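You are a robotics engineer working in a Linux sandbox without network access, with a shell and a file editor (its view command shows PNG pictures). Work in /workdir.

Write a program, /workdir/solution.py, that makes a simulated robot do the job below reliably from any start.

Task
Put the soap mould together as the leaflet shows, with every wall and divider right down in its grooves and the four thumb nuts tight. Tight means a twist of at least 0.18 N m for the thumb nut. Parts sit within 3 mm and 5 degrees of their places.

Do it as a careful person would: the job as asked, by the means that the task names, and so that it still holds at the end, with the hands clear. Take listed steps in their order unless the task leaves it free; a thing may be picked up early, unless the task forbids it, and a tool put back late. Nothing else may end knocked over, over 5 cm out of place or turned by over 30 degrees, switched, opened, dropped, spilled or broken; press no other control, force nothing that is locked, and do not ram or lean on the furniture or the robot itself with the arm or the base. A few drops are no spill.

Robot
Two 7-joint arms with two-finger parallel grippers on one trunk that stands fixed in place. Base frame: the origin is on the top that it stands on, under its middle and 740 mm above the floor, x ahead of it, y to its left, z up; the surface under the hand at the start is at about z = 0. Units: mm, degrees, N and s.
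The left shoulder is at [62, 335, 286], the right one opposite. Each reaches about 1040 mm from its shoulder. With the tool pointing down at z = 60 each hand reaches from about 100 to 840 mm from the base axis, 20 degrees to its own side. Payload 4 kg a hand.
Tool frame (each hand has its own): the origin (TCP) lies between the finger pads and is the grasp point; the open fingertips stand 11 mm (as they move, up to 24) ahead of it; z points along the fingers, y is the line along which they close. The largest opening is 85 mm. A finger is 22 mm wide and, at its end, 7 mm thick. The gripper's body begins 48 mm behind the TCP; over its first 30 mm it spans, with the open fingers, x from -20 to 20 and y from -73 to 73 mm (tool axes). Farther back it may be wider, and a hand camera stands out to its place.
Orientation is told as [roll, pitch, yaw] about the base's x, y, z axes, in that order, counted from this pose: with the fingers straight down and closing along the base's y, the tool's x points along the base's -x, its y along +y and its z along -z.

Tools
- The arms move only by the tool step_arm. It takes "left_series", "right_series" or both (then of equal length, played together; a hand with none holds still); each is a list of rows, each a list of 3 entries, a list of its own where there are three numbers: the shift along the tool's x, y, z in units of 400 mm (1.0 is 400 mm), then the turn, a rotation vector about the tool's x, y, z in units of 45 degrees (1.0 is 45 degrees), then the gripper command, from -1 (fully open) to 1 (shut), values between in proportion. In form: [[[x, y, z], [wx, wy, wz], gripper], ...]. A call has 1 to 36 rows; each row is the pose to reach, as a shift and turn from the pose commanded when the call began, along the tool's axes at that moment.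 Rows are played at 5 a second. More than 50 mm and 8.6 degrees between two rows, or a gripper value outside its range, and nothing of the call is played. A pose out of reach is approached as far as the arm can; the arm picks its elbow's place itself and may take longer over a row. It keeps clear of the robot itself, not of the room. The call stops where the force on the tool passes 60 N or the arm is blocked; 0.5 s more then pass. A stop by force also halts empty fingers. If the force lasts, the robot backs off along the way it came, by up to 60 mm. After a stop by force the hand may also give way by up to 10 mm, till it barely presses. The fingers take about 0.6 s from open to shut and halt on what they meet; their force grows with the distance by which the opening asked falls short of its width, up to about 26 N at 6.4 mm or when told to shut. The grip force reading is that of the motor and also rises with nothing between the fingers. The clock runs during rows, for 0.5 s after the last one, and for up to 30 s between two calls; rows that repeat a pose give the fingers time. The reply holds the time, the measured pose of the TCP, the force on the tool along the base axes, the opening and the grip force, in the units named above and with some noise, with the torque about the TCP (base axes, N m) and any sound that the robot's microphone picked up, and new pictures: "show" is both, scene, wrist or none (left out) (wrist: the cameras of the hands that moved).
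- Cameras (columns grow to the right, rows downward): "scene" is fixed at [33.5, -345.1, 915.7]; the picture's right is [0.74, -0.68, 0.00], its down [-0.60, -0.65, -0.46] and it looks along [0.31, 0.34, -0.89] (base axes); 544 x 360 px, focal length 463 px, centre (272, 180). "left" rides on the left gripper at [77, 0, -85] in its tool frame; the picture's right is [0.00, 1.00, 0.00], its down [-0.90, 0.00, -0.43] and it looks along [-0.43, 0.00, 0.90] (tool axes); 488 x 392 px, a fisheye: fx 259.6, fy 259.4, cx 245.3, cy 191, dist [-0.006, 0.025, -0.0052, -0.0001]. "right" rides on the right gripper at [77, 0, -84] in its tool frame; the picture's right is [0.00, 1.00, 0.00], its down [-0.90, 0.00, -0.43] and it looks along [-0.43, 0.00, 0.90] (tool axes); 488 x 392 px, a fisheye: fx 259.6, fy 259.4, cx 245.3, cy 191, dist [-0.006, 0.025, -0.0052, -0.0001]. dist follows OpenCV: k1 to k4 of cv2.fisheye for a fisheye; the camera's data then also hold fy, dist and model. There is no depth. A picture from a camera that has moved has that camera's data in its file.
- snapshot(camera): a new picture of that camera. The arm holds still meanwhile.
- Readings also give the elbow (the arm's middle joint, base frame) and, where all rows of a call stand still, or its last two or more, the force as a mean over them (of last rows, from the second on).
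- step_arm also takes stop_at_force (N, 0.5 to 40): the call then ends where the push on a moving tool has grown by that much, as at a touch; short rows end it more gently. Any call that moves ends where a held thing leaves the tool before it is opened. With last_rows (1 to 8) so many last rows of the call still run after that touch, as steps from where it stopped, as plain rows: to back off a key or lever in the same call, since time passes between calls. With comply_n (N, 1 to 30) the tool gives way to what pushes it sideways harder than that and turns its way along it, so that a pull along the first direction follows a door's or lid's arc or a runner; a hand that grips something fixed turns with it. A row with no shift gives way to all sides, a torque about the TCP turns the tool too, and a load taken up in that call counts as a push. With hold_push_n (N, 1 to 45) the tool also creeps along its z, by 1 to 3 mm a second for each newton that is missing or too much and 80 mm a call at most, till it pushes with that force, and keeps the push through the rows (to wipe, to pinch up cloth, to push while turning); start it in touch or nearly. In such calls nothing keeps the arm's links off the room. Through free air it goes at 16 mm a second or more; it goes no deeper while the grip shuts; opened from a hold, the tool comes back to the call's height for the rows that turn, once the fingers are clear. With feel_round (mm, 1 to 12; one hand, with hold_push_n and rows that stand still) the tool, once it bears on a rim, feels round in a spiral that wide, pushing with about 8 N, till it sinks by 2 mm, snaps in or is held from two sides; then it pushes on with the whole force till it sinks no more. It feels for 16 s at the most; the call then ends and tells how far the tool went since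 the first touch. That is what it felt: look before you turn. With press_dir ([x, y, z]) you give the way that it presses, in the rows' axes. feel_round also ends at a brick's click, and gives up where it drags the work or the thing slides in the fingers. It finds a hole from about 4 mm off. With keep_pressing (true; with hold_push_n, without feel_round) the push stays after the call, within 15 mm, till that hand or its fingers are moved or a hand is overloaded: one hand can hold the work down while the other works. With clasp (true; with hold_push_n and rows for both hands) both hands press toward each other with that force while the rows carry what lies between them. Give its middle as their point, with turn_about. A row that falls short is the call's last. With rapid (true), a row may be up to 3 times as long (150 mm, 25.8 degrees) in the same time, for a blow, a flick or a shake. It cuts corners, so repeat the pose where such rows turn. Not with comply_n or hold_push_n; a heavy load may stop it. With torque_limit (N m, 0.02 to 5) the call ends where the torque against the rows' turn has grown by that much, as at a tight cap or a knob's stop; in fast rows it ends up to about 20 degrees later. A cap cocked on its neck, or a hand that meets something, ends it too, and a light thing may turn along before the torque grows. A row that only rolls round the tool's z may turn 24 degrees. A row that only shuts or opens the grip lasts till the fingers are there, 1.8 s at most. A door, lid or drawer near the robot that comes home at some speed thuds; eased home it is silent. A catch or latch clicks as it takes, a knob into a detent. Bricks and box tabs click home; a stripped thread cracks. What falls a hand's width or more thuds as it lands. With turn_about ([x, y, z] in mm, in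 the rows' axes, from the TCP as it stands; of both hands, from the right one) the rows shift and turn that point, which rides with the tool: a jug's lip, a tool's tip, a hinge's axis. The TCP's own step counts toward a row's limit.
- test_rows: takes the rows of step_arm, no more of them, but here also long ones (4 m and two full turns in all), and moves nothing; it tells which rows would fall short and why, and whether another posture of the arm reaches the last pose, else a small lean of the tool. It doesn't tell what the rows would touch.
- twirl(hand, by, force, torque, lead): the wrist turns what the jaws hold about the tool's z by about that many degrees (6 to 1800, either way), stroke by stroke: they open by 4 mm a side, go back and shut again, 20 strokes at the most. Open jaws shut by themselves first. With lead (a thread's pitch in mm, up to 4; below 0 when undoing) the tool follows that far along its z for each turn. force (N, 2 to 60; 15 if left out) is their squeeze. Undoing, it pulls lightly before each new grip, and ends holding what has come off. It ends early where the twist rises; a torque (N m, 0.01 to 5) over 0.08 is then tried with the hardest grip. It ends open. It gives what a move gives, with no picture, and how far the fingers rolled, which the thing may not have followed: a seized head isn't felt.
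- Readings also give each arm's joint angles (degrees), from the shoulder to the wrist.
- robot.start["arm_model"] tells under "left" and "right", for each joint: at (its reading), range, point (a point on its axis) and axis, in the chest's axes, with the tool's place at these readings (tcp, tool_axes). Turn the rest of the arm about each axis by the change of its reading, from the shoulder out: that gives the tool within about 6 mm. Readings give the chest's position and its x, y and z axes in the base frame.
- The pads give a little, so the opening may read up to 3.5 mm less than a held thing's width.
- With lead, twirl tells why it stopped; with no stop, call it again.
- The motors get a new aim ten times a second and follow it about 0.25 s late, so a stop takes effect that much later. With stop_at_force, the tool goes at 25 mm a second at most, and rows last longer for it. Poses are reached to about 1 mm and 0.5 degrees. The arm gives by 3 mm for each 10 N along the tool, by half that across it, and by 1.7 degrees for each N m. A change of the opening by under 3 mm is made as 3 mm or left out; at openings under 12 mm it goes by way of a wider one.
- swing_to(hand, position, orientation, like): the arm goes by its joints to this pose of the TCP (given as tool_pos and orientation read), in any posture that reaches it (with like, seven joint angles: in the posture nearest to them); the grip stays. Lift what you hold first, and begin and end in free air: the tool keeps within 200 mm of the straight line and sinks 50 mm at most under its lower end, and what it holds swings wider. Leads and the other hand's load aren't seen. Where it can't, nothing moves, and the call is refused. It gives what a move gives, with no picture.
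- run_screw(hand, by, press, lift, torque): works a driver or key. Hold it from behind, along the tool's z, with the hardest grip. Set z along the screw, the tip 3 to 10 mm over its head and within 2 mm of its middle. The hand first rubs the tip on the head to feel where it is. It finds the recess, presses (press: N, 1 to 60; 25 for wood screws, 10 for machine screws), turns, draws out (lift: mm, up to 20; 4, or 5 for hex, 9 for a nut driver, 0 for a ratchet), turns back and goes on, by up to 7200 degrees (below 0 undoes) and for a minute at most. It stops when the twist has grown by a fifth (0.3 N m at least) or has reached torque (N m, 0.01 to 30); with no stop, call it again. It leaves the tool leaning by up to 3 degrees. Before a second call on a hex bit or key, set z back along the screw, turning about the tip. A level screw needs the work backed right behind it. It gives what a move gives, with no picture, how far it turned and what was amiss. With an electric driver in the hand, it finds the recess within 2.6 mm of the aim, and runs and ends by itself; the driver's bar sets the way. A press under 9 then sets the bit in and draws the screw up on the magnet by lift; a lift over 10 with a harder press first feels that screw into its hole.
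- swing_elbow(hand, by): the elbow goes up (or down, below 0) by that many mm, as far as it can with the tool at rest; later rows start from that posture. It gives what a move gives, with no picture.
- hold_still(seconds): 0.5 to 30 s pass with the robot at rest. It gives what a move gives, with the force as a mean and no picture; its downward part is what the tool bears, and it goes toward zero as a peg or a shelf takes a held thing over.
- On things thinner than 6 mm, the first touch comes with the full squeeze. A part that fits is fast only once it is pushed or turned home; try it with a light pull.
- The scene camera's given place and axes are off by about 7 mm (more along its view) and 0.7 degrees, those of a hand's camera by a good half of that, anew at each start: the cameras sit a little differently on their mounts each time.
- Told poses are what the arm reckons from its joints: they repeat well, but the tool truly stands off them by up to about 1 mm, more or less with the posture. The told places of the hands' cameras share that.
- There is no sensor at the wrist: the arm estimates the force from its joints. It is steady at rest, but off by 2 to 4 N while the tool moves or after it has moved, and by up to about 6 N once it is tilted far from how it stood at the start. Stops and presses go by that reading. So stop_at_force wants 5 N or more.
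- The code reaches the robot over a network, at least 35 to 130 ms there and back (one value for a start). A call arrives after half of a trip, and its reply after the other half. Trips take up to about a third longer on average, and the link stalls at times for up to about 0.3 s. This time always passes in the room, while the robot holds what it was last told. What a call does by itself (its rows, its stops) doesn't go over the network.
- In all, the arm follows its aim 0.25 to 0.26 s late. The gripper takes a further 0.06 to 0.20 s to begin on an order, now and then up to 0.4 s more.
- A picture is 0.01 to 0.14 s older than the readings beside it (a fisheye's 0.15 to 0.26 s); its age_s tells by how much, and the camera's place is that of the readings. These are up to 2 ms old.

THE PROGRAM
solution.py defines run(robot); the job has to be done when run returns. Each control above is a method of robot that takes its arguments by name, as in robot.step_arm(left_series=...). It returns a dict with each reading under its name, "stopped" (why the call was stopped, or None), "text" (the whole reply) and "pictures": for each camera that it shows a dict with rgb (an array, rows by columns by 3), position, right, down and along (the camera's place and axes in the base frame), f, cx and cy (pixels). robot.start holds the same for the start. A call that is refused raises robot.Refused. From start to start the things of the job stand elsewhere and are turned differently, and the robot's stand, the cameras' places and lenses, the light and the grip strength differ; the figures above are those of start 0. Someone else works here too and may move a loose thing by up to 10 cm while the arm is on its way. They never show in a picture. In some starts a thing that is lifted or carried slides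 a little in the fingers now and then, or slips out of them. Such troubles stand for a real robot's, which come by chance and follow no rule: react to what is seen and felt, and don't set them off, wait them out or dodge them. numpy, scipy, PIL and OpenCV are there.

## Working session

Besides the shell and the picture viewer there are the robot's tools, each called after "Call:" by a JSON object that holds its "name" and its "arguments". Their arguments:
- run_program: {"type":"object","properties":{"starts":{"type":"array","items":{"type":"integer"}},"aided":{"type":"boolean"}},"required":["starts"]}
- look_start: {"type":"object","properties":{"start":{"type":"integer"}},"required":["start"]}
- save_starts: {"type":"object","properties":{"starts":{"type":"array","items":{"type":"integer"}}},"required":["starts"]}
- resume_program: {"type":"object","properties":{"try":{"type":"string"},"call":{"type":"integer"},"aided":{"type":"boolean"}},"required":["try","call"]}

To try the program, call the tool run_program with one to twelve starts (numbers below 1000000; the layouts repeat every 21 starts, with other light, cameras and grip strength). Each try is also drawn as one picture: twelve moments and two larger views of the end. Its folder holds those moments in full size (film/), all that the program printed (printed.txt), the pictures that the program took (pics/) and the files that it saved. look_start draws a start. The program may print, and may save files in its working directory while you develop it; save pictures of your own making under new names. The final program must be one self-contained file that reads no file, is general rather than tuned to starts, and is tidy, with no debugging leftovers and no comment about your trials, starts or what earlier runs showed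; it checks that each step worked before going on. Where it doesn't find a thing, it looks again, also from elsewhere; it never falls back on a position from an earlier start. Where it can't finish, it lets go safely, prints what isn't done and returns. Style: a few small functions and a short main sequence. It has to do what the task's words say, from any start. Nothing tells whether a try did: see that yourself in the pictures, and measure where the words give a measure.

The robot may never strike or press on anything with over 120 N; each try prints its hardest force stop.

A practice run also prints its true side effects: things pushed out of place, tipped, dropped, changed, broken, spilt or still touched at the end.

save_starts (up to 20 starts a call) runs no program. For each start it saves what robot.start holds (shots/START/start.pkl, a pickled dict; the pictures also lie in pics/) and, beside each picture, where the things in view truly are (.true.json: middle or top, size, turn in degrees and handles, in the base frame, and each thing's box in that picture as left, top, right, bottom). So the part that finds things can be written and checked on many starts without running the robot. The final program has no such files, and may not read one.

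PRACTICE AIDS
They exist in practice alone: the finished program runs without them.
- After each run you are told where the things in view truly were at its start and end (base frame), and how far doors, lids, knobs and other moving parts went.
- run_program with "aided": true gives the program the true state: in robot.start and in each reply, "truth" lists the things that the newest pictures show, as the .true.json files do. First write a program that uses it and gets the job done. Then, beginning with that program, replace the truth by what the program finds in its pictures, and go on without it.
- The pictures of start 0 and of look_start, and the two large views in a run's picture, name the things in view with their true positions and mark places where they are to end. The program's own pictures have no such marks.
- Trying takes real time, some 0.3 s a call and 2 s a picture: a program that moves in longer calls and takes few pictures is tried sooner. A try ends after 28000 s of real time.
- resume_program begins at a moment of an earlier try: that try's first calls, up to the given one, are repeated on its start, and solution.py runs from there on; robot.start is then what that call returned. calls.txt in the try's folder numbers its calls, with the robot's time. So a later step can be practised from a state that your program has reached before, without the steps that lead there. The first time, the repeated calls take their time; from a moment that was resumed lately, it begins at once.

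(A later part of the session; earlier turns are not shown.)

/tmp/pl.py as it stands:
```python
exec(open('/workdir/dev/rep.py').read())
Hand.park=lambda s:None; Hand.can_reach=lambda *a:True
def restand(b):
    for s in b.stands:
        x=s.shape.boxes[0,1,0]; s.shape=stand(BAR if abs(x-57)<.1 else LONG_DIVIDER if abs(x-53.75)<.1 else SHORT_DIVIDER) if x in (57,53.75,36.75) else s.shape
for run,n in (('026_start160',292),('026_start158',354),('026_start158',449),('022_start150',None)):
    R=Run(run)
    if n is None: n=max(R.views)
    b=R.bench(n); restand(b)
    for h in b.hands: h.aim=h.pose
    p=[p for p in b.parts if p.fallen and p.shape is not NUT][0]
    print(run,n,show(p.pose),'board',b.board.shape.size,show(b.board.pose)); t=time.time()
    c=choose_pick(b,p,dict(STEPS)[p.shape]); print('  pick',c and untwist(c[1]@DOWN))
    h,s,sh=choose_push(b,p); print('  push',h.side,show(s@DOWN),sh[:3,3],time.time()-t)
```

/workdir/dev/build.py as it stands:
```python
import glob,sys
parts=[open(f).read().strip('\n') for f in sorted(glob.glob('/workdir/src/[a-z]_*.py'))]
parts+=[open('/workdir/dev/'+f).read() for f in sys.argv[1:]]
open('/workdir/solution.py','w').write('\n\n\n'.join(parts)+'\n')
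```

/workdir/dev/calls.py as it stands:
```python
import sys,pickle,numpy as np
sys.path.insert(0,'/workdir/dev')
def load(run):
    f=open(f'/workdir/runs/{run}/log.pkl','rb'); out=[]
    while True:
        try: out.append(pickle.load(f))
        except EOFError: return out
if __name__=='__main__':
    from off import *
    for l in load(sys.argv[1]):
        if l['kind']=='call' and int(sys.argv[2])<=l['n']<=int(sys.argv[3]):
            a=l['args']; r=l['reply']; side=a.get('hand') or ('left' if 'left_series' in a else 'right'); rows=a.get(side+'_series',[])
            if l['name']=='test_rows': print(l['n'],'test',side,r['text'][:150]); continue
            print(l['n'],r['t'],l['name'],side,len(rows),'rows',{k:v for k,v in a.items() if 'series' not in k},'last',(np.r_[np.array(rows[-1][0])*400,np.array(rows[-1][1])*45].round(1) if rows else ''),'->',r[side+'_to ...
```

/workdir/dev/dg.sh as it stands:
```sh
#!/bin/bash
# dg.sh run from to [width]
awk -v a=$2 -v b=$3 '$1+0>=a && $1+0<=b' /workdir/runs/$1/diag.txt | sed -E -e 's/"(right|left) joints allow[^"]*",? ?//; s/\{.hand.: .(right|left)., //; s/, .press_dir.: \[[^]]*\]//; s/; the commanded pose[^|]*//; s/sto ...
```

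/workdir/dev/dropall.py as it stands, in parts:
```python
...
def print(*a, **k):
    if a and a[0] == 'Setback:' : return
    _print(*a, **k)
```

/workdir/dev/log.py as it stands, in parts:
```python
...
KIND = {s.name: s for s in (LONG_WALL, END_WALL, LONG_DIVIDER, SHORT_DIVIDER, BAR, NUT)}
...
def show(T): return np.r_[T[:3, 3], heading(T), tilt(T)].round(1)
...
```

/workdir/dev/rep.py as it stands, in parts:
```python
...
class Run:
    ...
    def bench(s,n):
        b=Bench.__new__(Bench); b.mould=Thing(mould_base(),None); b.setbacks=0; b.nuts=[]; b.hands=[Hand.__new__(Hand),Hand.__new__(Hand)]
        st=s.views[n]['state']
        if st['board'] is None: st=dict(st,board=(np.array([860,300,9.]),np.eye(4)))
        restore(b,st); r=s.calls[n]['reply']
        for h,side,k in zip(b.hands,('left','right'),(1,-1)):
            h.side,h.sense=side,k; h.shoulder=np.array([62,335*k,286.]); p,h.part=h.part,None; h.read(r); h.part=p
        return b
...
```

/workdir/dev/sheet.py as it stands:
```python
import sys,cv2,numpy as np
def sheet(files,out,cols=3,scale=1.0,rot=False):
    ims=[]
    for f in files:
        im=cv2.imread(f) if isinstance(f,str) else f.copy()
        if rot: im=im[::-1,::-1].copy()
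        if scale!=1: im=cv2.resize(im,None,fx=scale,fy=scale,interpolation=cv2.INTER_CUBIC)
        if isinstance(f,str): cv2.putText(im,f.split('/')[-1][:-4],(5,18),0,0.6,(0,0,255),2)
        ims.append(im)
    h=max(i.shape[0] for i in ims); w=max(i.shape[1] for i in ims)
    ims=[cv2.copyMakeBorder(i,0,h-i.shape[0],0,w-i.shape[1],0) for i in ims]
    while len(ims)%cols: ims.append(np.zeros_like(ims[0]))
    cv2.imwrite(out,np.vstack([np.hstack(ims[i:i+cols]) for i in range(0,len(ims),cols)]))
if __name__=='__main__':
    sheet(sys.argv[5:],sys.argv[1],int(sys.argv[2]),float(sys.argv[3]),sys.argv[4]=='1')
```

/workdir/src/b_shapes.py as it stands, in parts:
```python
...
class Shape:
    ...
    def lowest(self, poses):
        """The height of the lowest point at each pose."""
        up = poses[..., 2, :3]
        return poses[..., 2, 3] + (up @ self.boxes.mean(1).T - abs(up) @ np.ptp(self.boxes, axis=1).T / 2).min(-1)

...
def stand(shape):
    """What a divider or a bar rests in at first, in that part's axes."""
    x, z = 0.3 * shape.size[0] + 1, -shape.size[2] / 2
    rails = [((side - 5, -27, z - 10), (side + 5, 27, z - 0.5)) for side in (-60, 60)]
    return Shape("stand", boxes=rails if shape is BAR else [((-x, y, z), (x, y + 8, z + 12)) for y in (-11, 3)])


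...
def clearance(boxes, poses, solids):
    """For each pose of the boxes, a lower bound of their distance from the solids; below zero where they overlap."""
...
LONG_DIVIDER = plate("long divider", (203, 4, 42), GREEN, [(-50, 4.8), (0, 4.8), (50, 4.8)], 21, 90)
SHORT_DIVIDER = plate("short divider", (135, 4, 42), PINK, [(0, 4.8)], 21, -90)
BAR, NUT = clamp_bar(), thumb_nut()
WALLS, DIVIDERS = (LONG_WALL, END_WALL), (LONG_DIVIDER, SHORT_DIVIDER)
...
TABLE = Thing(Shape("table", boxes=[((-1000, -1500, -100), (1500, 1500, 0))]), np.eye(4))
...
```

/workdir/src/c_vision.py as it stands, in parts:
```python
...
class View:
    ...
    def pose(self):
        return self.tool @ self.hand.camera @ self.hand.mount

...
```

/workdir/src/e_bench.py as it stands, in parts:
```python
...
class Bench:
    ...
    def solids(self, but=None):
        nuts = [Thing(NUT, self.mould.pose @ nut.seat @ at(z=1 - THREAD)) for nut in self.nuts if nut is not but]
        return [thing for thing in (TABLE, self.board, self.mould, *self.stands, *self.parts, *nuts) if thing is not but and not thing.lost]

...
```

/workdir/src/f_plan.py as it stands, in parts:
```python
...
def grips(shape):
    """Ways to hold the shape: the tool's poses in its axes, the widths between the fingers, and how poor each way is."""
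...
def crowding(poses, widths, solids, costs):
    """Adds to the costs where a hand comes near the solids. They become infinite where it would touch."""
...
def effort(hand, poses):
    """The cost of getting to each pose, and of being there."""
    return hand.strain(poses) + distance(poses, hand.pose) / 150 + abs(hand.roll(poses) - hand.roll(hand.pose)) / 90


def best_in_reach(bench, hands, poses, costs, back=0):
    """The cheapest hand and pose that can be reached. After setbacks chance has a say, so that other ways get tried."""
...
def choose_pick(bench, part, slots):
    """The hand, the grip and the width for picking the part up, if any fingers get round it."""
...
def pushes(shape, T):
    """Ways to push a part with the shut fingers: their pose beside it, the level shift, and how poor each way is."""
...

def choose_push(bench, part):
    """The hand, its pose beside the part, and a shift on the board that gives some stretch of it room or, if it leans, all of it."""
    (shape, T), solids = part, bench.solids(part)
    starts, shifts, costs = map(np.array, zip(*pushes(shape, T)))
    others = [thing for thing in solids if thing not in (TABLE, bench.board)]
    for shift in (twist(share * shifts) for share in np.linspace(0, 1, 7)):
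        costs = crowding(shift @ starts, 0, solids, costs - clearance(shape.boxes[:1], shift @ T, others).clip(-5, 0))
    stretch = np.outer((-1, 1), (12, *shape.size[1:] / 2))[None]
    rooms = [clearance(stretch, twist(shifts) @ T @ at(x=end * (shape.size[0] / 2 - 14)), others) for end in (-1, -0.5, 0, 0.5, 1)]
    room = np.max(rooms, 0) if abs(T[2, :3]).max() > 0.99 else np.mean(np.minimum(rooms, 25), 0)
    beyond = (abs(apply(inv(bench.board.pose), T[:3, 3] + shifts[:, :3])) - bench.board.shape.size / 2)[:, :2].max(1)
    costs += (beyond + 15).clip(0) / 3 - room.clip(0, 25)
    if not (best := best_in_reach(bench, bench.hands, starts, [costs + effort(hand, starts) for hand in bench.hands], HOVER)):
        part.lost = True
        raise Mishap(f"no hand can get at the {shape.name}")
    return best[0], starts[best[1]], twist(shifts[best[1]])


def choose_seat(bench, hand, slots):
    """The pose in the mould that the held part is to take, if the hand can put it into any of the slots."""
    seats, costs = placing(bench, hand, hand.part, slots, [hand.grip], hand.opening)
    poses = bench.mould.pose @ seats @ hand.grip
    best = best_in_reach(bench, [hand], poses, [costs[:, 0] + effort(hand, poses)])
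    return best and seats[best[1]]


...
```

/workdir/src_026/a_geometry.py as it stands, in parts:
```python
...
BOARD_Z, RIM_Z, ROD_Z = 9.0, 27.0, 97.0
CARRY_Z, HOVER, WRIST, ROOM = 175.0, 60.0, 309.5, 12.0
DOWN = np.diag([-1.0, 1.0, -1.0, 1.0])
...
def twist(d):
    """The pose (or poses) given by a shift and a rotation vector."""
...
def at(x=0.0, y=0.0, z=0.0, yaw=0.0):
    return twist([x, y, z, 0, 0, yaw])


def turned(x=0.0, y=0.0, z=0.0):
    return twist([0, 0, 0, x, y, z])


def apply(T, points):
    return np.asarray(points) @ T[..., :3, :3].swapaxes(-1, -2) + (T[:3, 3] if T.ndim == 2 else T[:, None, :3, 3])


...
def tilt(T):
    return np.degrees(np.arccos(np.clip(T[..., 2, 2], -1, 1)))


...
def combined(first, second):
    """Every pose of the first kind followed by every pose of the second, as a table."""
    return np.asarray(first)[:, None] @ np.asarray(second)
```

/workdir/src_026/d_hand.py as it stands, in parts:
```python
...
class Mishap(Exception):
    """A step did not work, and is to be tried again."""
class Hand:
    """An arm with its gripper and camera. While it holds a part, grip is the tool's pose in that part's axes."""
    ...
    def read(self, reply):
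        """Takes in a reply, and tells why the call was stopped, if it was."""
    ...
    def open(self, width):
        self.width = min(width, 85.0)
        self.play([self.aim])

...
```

```bash
cd /workdir && cat > dev/flat.py <<'E'
"""flat.py N: can the planner get at parts that lie flat close to other things?"""
import os; os.environ['OMP_NUM_THREADS']=os.environ['OPENBLAS_NUM_THREADS']='1'
exec(open('/workdir/dev/rep.py').read())
from multiprocessing import Pool
Hand.park=lambda s:None; Hand.can_reach=lambda *a:True
def restand(b):
    for s in b.stands:
        x=s.shape.boxes[0,1,0]; s.shape=stand(BAR if abs(x-57)<.1 else LONG_DIVIDER if abs(x-53.75)<.1 else SHORT_DIVIDER) if x in (57,53.75,36.75) else s.shape
ST=[]
for run in ('022_start147','022_start148','022_start151','021_start129'):
    R=Run(run)
    for l in R.log:
        if l['kind']=='check':
            n=min(k for k in R.views if k>l['n']); ST.append((l['shape'],l['slots'],R.bench(n)))
    del R
def one(seed):
    rng=np.random.default_rng(seed); name,slots,b=ST[rng.integers(len(ST))]; restand(b); shape=KIND[name]
    for h in b.hands: h.pose=h.aim=at(380,200*h.sense,200,180)@DOWN; h.part=None
    p=[q for q in b.parts if q.shape is shape][0]; keep=p.pose
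    others=[t for t in b.solids(p) if t not in (TABLE,b.board)]
    S=turned(x=rng.choice([90,-90] if shape in DIVIDERS else [0,180] if shape is NUT else [0,90,-90])); S=at(z=BOARD_Z-shape.lowest(S))@S
    x,y,_=b.board.shape.size/2-20
    yaw=rng.choice([0,90])+rng.normal(0,rng.choice([3,40]))
    P=at(z=-4.5)@b.board.pose@twist(rng.uniform(-1,1,(3000,6))*[x,y,0,0,0,0])@turned(z=yaw)@S
    g=clearance(shape.boxes,P,others); P=P[(g>0.3)&(g<8)]
    if not len(P): return 'none',name
    p.pose=P[0]; trail=[show(p.pose)]; res='stuck'
    try:
        for k in range(5):
            if choose_pick(b,p,slots): res='ok%d'%k; break
            h,s,sh=choose_push(b,p)
            for f in np.linspace(0,1,40):
                if clearance(shape.boxes,(at(*f*sh[:3,3])@p.pose)[None],others)<-2: break
            p.pose=at(*max(f*norm(sh[:3,3])-5,0)*sh[:3,3]/norm(sh[:3,3]))@p.pose; trail.append(show(p.pose)[:2])
    except Mishap: res='nopush'
    p.pose=keep; p.lost=False
    return res,name,'mould',show(b.mould.pose)[:2],*trail
with Pool(2) as pool: out=pool.map(one,range(int(sys.argv[1])),4)
import collections
print(collections.Counter(o[0] for o in out))
for o in out:
    if o[0] in('stuck','nopush'): print(*o)
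E
time python3 dev/flat.py 400 | cut -c1-220
```

```text
Counter({'ok0': 347, 'ok1': 26, 'nopush': 8, 'ok2': 8, 'none': 6, 'ok3': 2, 'ok4': 2, 'stuck': 1})
nopush short divider mould [309.8 142. ] [ 159.4  295.5   11.  -150.3   90. ] [127.2 351.9]
nopush short divider mould [310.3 142.3] [ 274.6 -283.8   11.   106.6   90. ]
nopush long wall mould [310.8 140.7] [193.4 389.3  16.  176.1  90. ] [163.4 391.4] [133.5 393.4]
nopush short divider mould [309.8 142. ] [ 172.8  355.7   11.  -130.5   90. ] [149.9 375.2]
nopush thumb nut mould [409.7 140.6] [271.4  74.1  17.    0.  180. ]
nopush long wall mould [309.8 139.9] [ 297.4  358.2   16.  -176.2   90. ] [232.6 353.9] [202.6 351.9] [172.7 349.9] [142.8 347.8]
nopush short divider mould [310.6 140.8] [ 286.3 -275.6   11.    92.1   90. ]
nopush long divider mould [310.4 141.6] [169.2 364.6  11.   84.8  90. ] [139.4 367.3] [109.5 370. ]
stuck thumb nut mould [310.6 141. ] [ 224.9 -235.3   17.    55.9    0. ] [ 221.6 -233.1] [ 221.3 -232.9] [ 221.3 -232.9] [ 221.3 -232.9] [ 221.3 -232.9]
real	1m47.812s
user	3m31.370s
sys	0m0.830s
```

```bash
cd /workdir && python3 - <<'E'
F='src/f_plan.py'
s=open(F).read()
i,j=s.index('def choose_push'),s.index('def choose_seat')
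s=s[:i]+'''def prospect(bench, part, T):
    """How hard it would be to pick the part up at this pose. Some stretch of it needs room or, if it leans, all of it."""
    shape, solids = part.shape, bench.solids(part)
    holds, widths, _ = grips(shape)
    poses = combined(T @ shape.twins, holds)
    strain = np.where(tilt(poses @ DOWN) < 55, np.min([hand.strain(poses) for hand in bench.hands], 0), np.inf)
    stretches = T @ np.array([at(x=end * (shape.size[0] / 2 - 14)) for end in (-1, -0.5, 0, 0.5, 1)])
    others = [thing for thing in solids if thing not in (TABLE, bench.board)]
    rooms = clearance(np.outer((-1, 1), (12, *shape.size[1:] / 2))[None], stretches, others).clip(0, 25)
    beyond = (abs(apply(inv(bench.board.pose), T[:3, 3])) - bench.board.shape.size / 2)[:2].max()
    room = rooms.max() if abs(T[2, :3]).max() > 0.99 else rooms.mean()
    return min(crowding(poses, widths, solids, strain).min(), 20) + min(strain.min(), 20) + max(beyond + 15, 0) / 3 - room


def choose_push(bench, part):
    """The hand, its pose beside the part, and the shift after which the part is easiest to pick up."""
    (shape, T), solids = part, bench.solids(part)
    starts, shifts, costs = map(np.array, zip(*pushes(shape, T)))
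    others = [thing for thing in solids if thing not in (TABLE, bench.board)]
    for shift in (twist(share * shifts) for share in np.linspace(0, 1, 7)):
        costs = crowding(shift @ starts, 0, solids, costs - clearance(shape.boxes[:1], shift @ T, others).clip(-5, 0))
    for shift in np.unique(shifts[np.isfinite(costs)], axis=0):
        costs[(shifts == shift).all(1)] += prospect(bench, part, twist(shift) @ T)
    if not (best := best_in_reach(bench, bench.hands, starts, [costs + effort(hand, starts) for hand in bench.hands], HOVER)):
        part.lost = True
        raise Mishap(f"no hand can get at the {shape.name}")
    return best[0], starts[best[1]], twist(shifts[best[1]])


'''+s[j:]
open(F,'w').write(s)
E
python3 /tmp/pl.py 2>&1 | head -9; time python3 dev/flat.py 400 | cut -c1-220
```

```text
026_start160 292 [ 360.6  389.    11.  -179.9   90. ] board [300. 856.   9.] [376.   98.    4.5   0.    0. ]
  pick None
  push left [444.1 389.2  34.5  90.1   0. ] [-105.    -0.2   -0. ] 1.3426368236541748
026_start158 354 [ 315.3  444.2   20.4 -179.4  114.1] board [864. 304.   9.] [330.   94.    4.5  90.    0. ]
  pick None
  push left [398.9 444.5  48.7  90.2   0. ] [-105.    -0.3   -0. ] 1.594604253768921
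026_start158 449 [ 289.8  447.8   20.7 -179.3  113.9] board [864. 304.   9.] [330.   94.    4.5  90.    0. ]
  pick None
  push left [373.4 448.1  48.9  90.2   0. ] [-105.    -0.3   -0. ] 1.6074824333190918
Counter({'ok0': 347, 'ok1': 36, 'nopush': 8, 'none': 6, 'ok2': 2, 'stuck': 1})
nopush short divider mould [309.8 142. ] [ 159.4  295.5   11.  -150.3   90. ] [127.2 351.9]
nopush short divider mould [310.3 142.3] [ 274.6 -283.8   11.   106.6   90. ]
nopush long wall mould [310.8 140.7] [193.4 389.3  16.  176.1  90. ] [163.4 391.4] [133.5 393.4]
nopush short divider mould [309.8 142. ] [ 172.8  355.7   11.  -130.5   90. ] [149.9 375.2]
nopush thumb nut mould [409.7 140.6] [271.4  74.1  17.    0.  180. ]
nopush long wall mould [309.8 139.9] [ 297.4  358.2   16.  -176.2   90. ] [232.6 353.9] [202.6 351.9] [172.7 349.9] [142.8 347.8]
nopush short divider mould [310.6 140.8] [ 286.3 -275.6   11.    92.1   90. ]
nopush long divider mould [310.4 141.6] [169.2 364.6  11.   84.8  90. ] [139.4 367.3] [109.5 370. ]
stuck thumb nut mould [310.6 141. ] [ 224.9 -235.3   17.    55.9    0. ] [ 228.1 -230.6] [ 227.1 -229.8] [ 226.8 -229.6] [ 226.8 -229.6] [ 226.8 -229.6]
real	1m56.318s
user	3m48.425s
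sys	0m0.667s
```

```bash
cd /workdir && cat > dev/restand.py <<'E'
_ts = take_stock
def take_stock(b):
    _ts(b)
    for s in b.stands:
        x = s.shape.boxes[0, 1, 0]
        if x in (57, 53.75, 36.75): s.shape = stand({57: BAR, 53.75: LONG_DIVIDER, 36.75: SHORT_DIVIDER}[x])
E
python3 dev/mkres.py 026_start160 260 "clamp bar" && python3 dev/build.py log.py res.py restand.py
```

```text
short divider 3 [('short divider', True), ('short divider', False), ('short divider', False), ('clamp bar', False), ('clamp bar', False), ('thumb nut', False), ('thumb nut', False), ('thumb nut', False), ('thumb nut', False)]
```

Call:
{"name": "resume_program", "arguments": {"try": "026_start160", "call": 260, "aided": true}}

```text
start 160: the program ran to its end; ended at 702 s after 134 calls; force stops 0; side effects: none; picture: runs/027_start160/film.png
truly, at the start (base frame, mm): mould base middle [410.0, 140.0, 53.0], turned -90.0 degrees; long wall middle [380.0, 370.0, 34.0], turned 0.0 degrees; end wall middle [302.0, -150.0, 34.0], turned -180.0 degrees; clamp bar middle [360.0, -258.0, 25.0], turned -90.0 degrees; long wall middle [380.0, 316.0, 34.0], turned 0.0 degrees; end wall middle [458.0, -150.0, 34.0], turned 0.0 degrees; clamp bar middle [360.0, -312.0, 25.0], turned -90.0 degrees; long divider middle [380.0, 425.0, 30.0], turned 0.0 degrees; short divider middle [306.0, -205.0, 30.0], turned 0.0 degrees; short divider middle [454.0, -205.0, 30.0], turned 0.0 degrees; short divider middle [350.0, 480.0, 30.0], turned 0.0 degrees; thumb nut middle [238.0, 230.0, 17.0], turned -107.0 degrees; thumb nut middle [255.0, 180.0, 17.0], turned -90.0 degrees; thumb nut middle [255.0, 115.0, 17.0], turned -90.0 degrees; thumb nut middle [255.0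, 50.0, 17.0], turned -90.0 degrees; mould leaflet middle [645.0, 95.0, 133.0], turned -90.0 degrees
truly, at the end (base frame, mm): mould base middle [410.0, 140.0, 53.0], turned -90.0 degrees; long wall middle [482.0, 140.0, 46.0], turned 90.0 degrees; end wall middle [410.0, 244.0, 46.0], turned -180.0 degrees; clamp bar middle [360.0, -258.0, 25.0], turned -90.0 degrees; long wall middle [339.0, 139.0, 46.0], turned -90.0 degrees; end wall middle [411.0, 36.0, 46.0], turned 0.0 degrees; clamp bar middle [360.0, -312.0, 25.0], turned -90.0 degrees; long divider middle [411.0, 140.0, 48.0], turned -90.0 degrees; short divider middle [410.0, 190.0, 48.0], turned 1.0 degrees; short divider middle [410.0, 140.0, 48.0], turned 1.0 degrees; short divider middle [411.0, 90.0, 48.0], turned 0.0 degrees; thumb nut middle [238.0, 230.0, 17.0], turned -107.0 degrees; thumb nut middle [255.0, 180.0, 17.0], turned -90.0 degrees; thumb nut middle [255.0, 115.0, 17.0], turned -90.0 degrees; thumb nut middle [255.0, 50.0, 17.0], turned -90.0 degrees; blue t-shirt middle [160.0, 672.0, 37.0], its own corners (two of the hem, then the upper outer ends) [[142.0, 630.0, 8.0], [147.0, 696.0, 7.0], [143.0, 763.0, 7.0], [204.0, 617.0, 7.0]], the middle of its top edge [171.0, 711.0, 42.0], 20% lying open
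Setback: the short divider lay too close to something
Setback: the short divider lay too close to something
The mould is together and its nuts are tight.
```

```bash
cd /workdir && dev/dg.sh 027_start160 276 330 170 | grep -v "mould\|refine"; python3 dev/mkres.py 026_start158 333 "clamp bar" && python3 dev/build.py log.py res.py restand.py
```

```text
 276 487.3 -> search short divider [270, 272] [360.9 389.6 13.2 0.1 90. ] 0.64 cpu 5.0
 276 487.3 pick short divider [360.9 389.6 13.2 0.1 90. ] fallen
 276 487.3 -> choose_pick none
 277 487.3 -> choose_push left [444.4 389.6 36.6 90. 0. ] [-35. 0.]
 281 499.9 -> relocate [360.6 389.9 11. 0.1 90. ] T[ 0.4 -0.9 -0. ] dyaw -0 tilt 90 notches 63 other -56
 282 499.9 -> choose_push left [444.1 390.1 34.5 90.1 0. ] [-105. -0.2]
 287 515.4 MISHAP in pick the short divider lay too close to something
 288 516.6 install short divider 3 setbacks 1
 288 516.6 pick short divider [267.3 389.8 11. 0.1 90. ] fallen
 288 516.6 -> choose_pick none
 289 516.6 -> choose_push left [350.8 390. 34.5 90.1 0. ] [-35. -0.1]
 293 522.7 -> relocate [263. 390.5 11. 0.1 90. ] T[ 1. -0.5 -0. ] dyaw -0 tilt 90 notches 65 other -63
 294 522.7 -> choose_push left [346.5 390.7 34.5 90.1 0. ] [-35. -0.1]
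 296 530.1 left {'stop_at_force': 7} pos [346.5, 390.6, 32.8] F [-0.4, -1.4, 1.6] w 0.0 | r17 TOUCH
 299 534.5 MISHAP in pick the short divider lay too close to something
 300 535.8 install short divider 3 setbacks 2
 300 535.8 pick short divider [231.8 390. 11. 0.1 90. ] fallen
 301 535.8 -> choose_pick left grip [ 40.9 -17.9 0. 88. -22. -22. ] roll 6 tilt 28
 305 543.3 -> relocate [237. 390.1 11. 179.9 90. ] T[ 1. -0.1 -0. ] dyaw 0 tilt 90 notches 37 other -70
 306 543.3 -> choose_pick left grip [ 40.9 -17.9 0. 88. -22. -22. ] roll 6 tilt 28
 309 550.6 -> grasp width 42.0 off [-0. -0. -0.2 -0. -0.1 0. ]
 311 553.3 hand_over left
 321 569.0 -> grasp width 4.0 off [-0. 0. -0. 0. 0.2 0. ]
 321 569.0 let go at [ 52.5 -140.1 197.9 -167.3 54.6] F [-0.7, -1.1, 0.3] w 42.0
 325 579.9 swing_to left 'position': [380.0, 460.0, 280.0], 'orientation': [0, 0, 180], 'like': [0, 10, 0, 105, 0, 70, 20]} pos [379.8, 460.5, 280.1] F [-0.3, -1.4, 1.5] 
 326 579.9 put right [ 0. -50. 21. 180. 0.] roll 58
short divider 3 [('short divider', True), ('short divider', False), ('short divider', False), ('clamp bar', False), ('clamp bar', False), ('thumb nut', False), ('thumb nut', False), ('thumb nut', False), ('thumb nut', False)]
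```

Call:
{"name": "resume_program", "arguments": {"try": "026_start158", "call": 333, "aided": true}}

```text
start 158: the program ran to its end; ended at 855 s after 139 calls; force stops 0; side effects: none; picture: runs/028_start158/film.png
truly, at the start (base frame, mm): mould base middle [360.0, 140.0, 53.0], turned -90.0 degrees; long wall middle [330.0, 370.0, 34.0], turned 0.0 degrees; end wall middle [252.0, -150.0, 34.0], turned 180.0 degrees; clamp bar middle [310.0, -258.0, 25.0], turned -90.0 degrees; long wall middle [330.0, 316.0, 34.0], turned 0.0 degrees; end wall middle [408.0, -150.0, 34.0], turned 0.0 degrees; clamp bar middle [310.0, -312.0, 25.0], turned -90.0 degrees; long divider middle [330.0, 425.0, 30.0], turned 0.0 degrees; short divider middle [256.0, -205.0, 30.0], turned 0.0 degrees; short divider middle [404.0, -205.0, 30.0], turned 0.0 degrees; short divider middle [300.0, 480.0, 30.0], turned 0.0 degrees; thumb nut middle [205.0, 245.0, 17.0], turned -90.0 degrees; thumb nut middle [187.0, 186.0, 17.0], turned 5.0 degrees; thumb nut middle [193.0, 136.0, 17.0], turned 56.0 degrees; thumb nut middle [205.0, 50.0, 17.0], turned -90.0 degrees; embroidery hoop middle [650.0, 110.0, 495.0], turned -90.0 degrees
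truly, at the end (base frame, mm): mould base middle [360.0, 140.0, 53.0], turned -90.0 degrees; long wall middle [289.0, 141.0, 46.0], turned -90.0 degrees; end wall middle [361.0, 245.0, 46.0], turned 180.0 degrees; clamp bar middle [310.0, -258.0, 25.0], turned -90.0 degrees; long wall middle [431.0, 140.0, 46.0], turned 90.0 degrees; end wall middle [360.0, 37.0, 46.0], turned 0.0 degrees; clamp bar middle [310.0, -312.0, 25.0], turned -90.0 degrees; long divider middle [360.0, 141.0, 48.0], turned 90.0 degrees; short divider middle [361.0, 91.0, 48.0], turned 0.0 degrees; short divider middle [360.0, 191.0, 48.0], turned -1.0 degrees; short divider middle [360.0, 141.0, 48.0], turned 180.0 degrees; thumb nut middle [205.0, 245.0, 17.0], turned -90.0 degrees; thumb nut middle [187.0, 186.0, 17.0], turned 5.0 degrees; thumb nut middle [193.0, 136.0, 17.0], turned 56.0 degrees; thumb nut middle [205.0, 50.0, 17.0], turned -90.0 degrees; blue t-shirt middle [111.0, 672.0, 37.0], its own corners (two of the hem, then the upper outer ends) [[93.0, 630.0, 8.0], [98.0, 696.0, 7.0], [93.0, 763.0, 7.0], [154.0, 617.0, 7.0]], the middle of its top edge [121.0, 711.0, 42.0], 20% lying open
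Setback: the short divider lay too close to something
Setback: the short divider lay too close to something
The mould is together and its nuts are tight.
```

```bash
cd /workdir && rm -rf src_026 && cp -r src src_029 && python3 dev/build.py && python3 -m py_compile solution.py && (python3 -m pyflakes solution.py 2>/dev/null || true) && wc solution.py && grep -n "open(\|truth\|pickle\|print(" solution.py && python3 dev/fake.py 0 | tail -2
```

```text
 1500 10373 77186 solution.py
724:    def open(self, width):
730:        self.open(self.opening + ROOM)
1169:        hand.open(0)
1171:        hand.open(width + ROOM)
1236:        giver.open(0)
1318:        hand.open(0)
1346:    hand.open(0)
1462:            print("Setback:", trouble)
1495:        print("The mould is together and its nuts are tight.")
1498:        print("Not done. Still to fit:", ", ".join(missing) or "nothing", "- nuts still to tighten:", len(RODS) - bench.tightened)
The mould is together and its nuts are tight.
t 1006.0999999999973 {'choose_pick': 7.8, 'choose_pick#': 32, 'choose_seat': 0.1, 'choose_seat#': 16, 'choose_spot': 2.6, 'choose_spot#': 2, 'tighten': 0.1, 'tighten#': 4}
```

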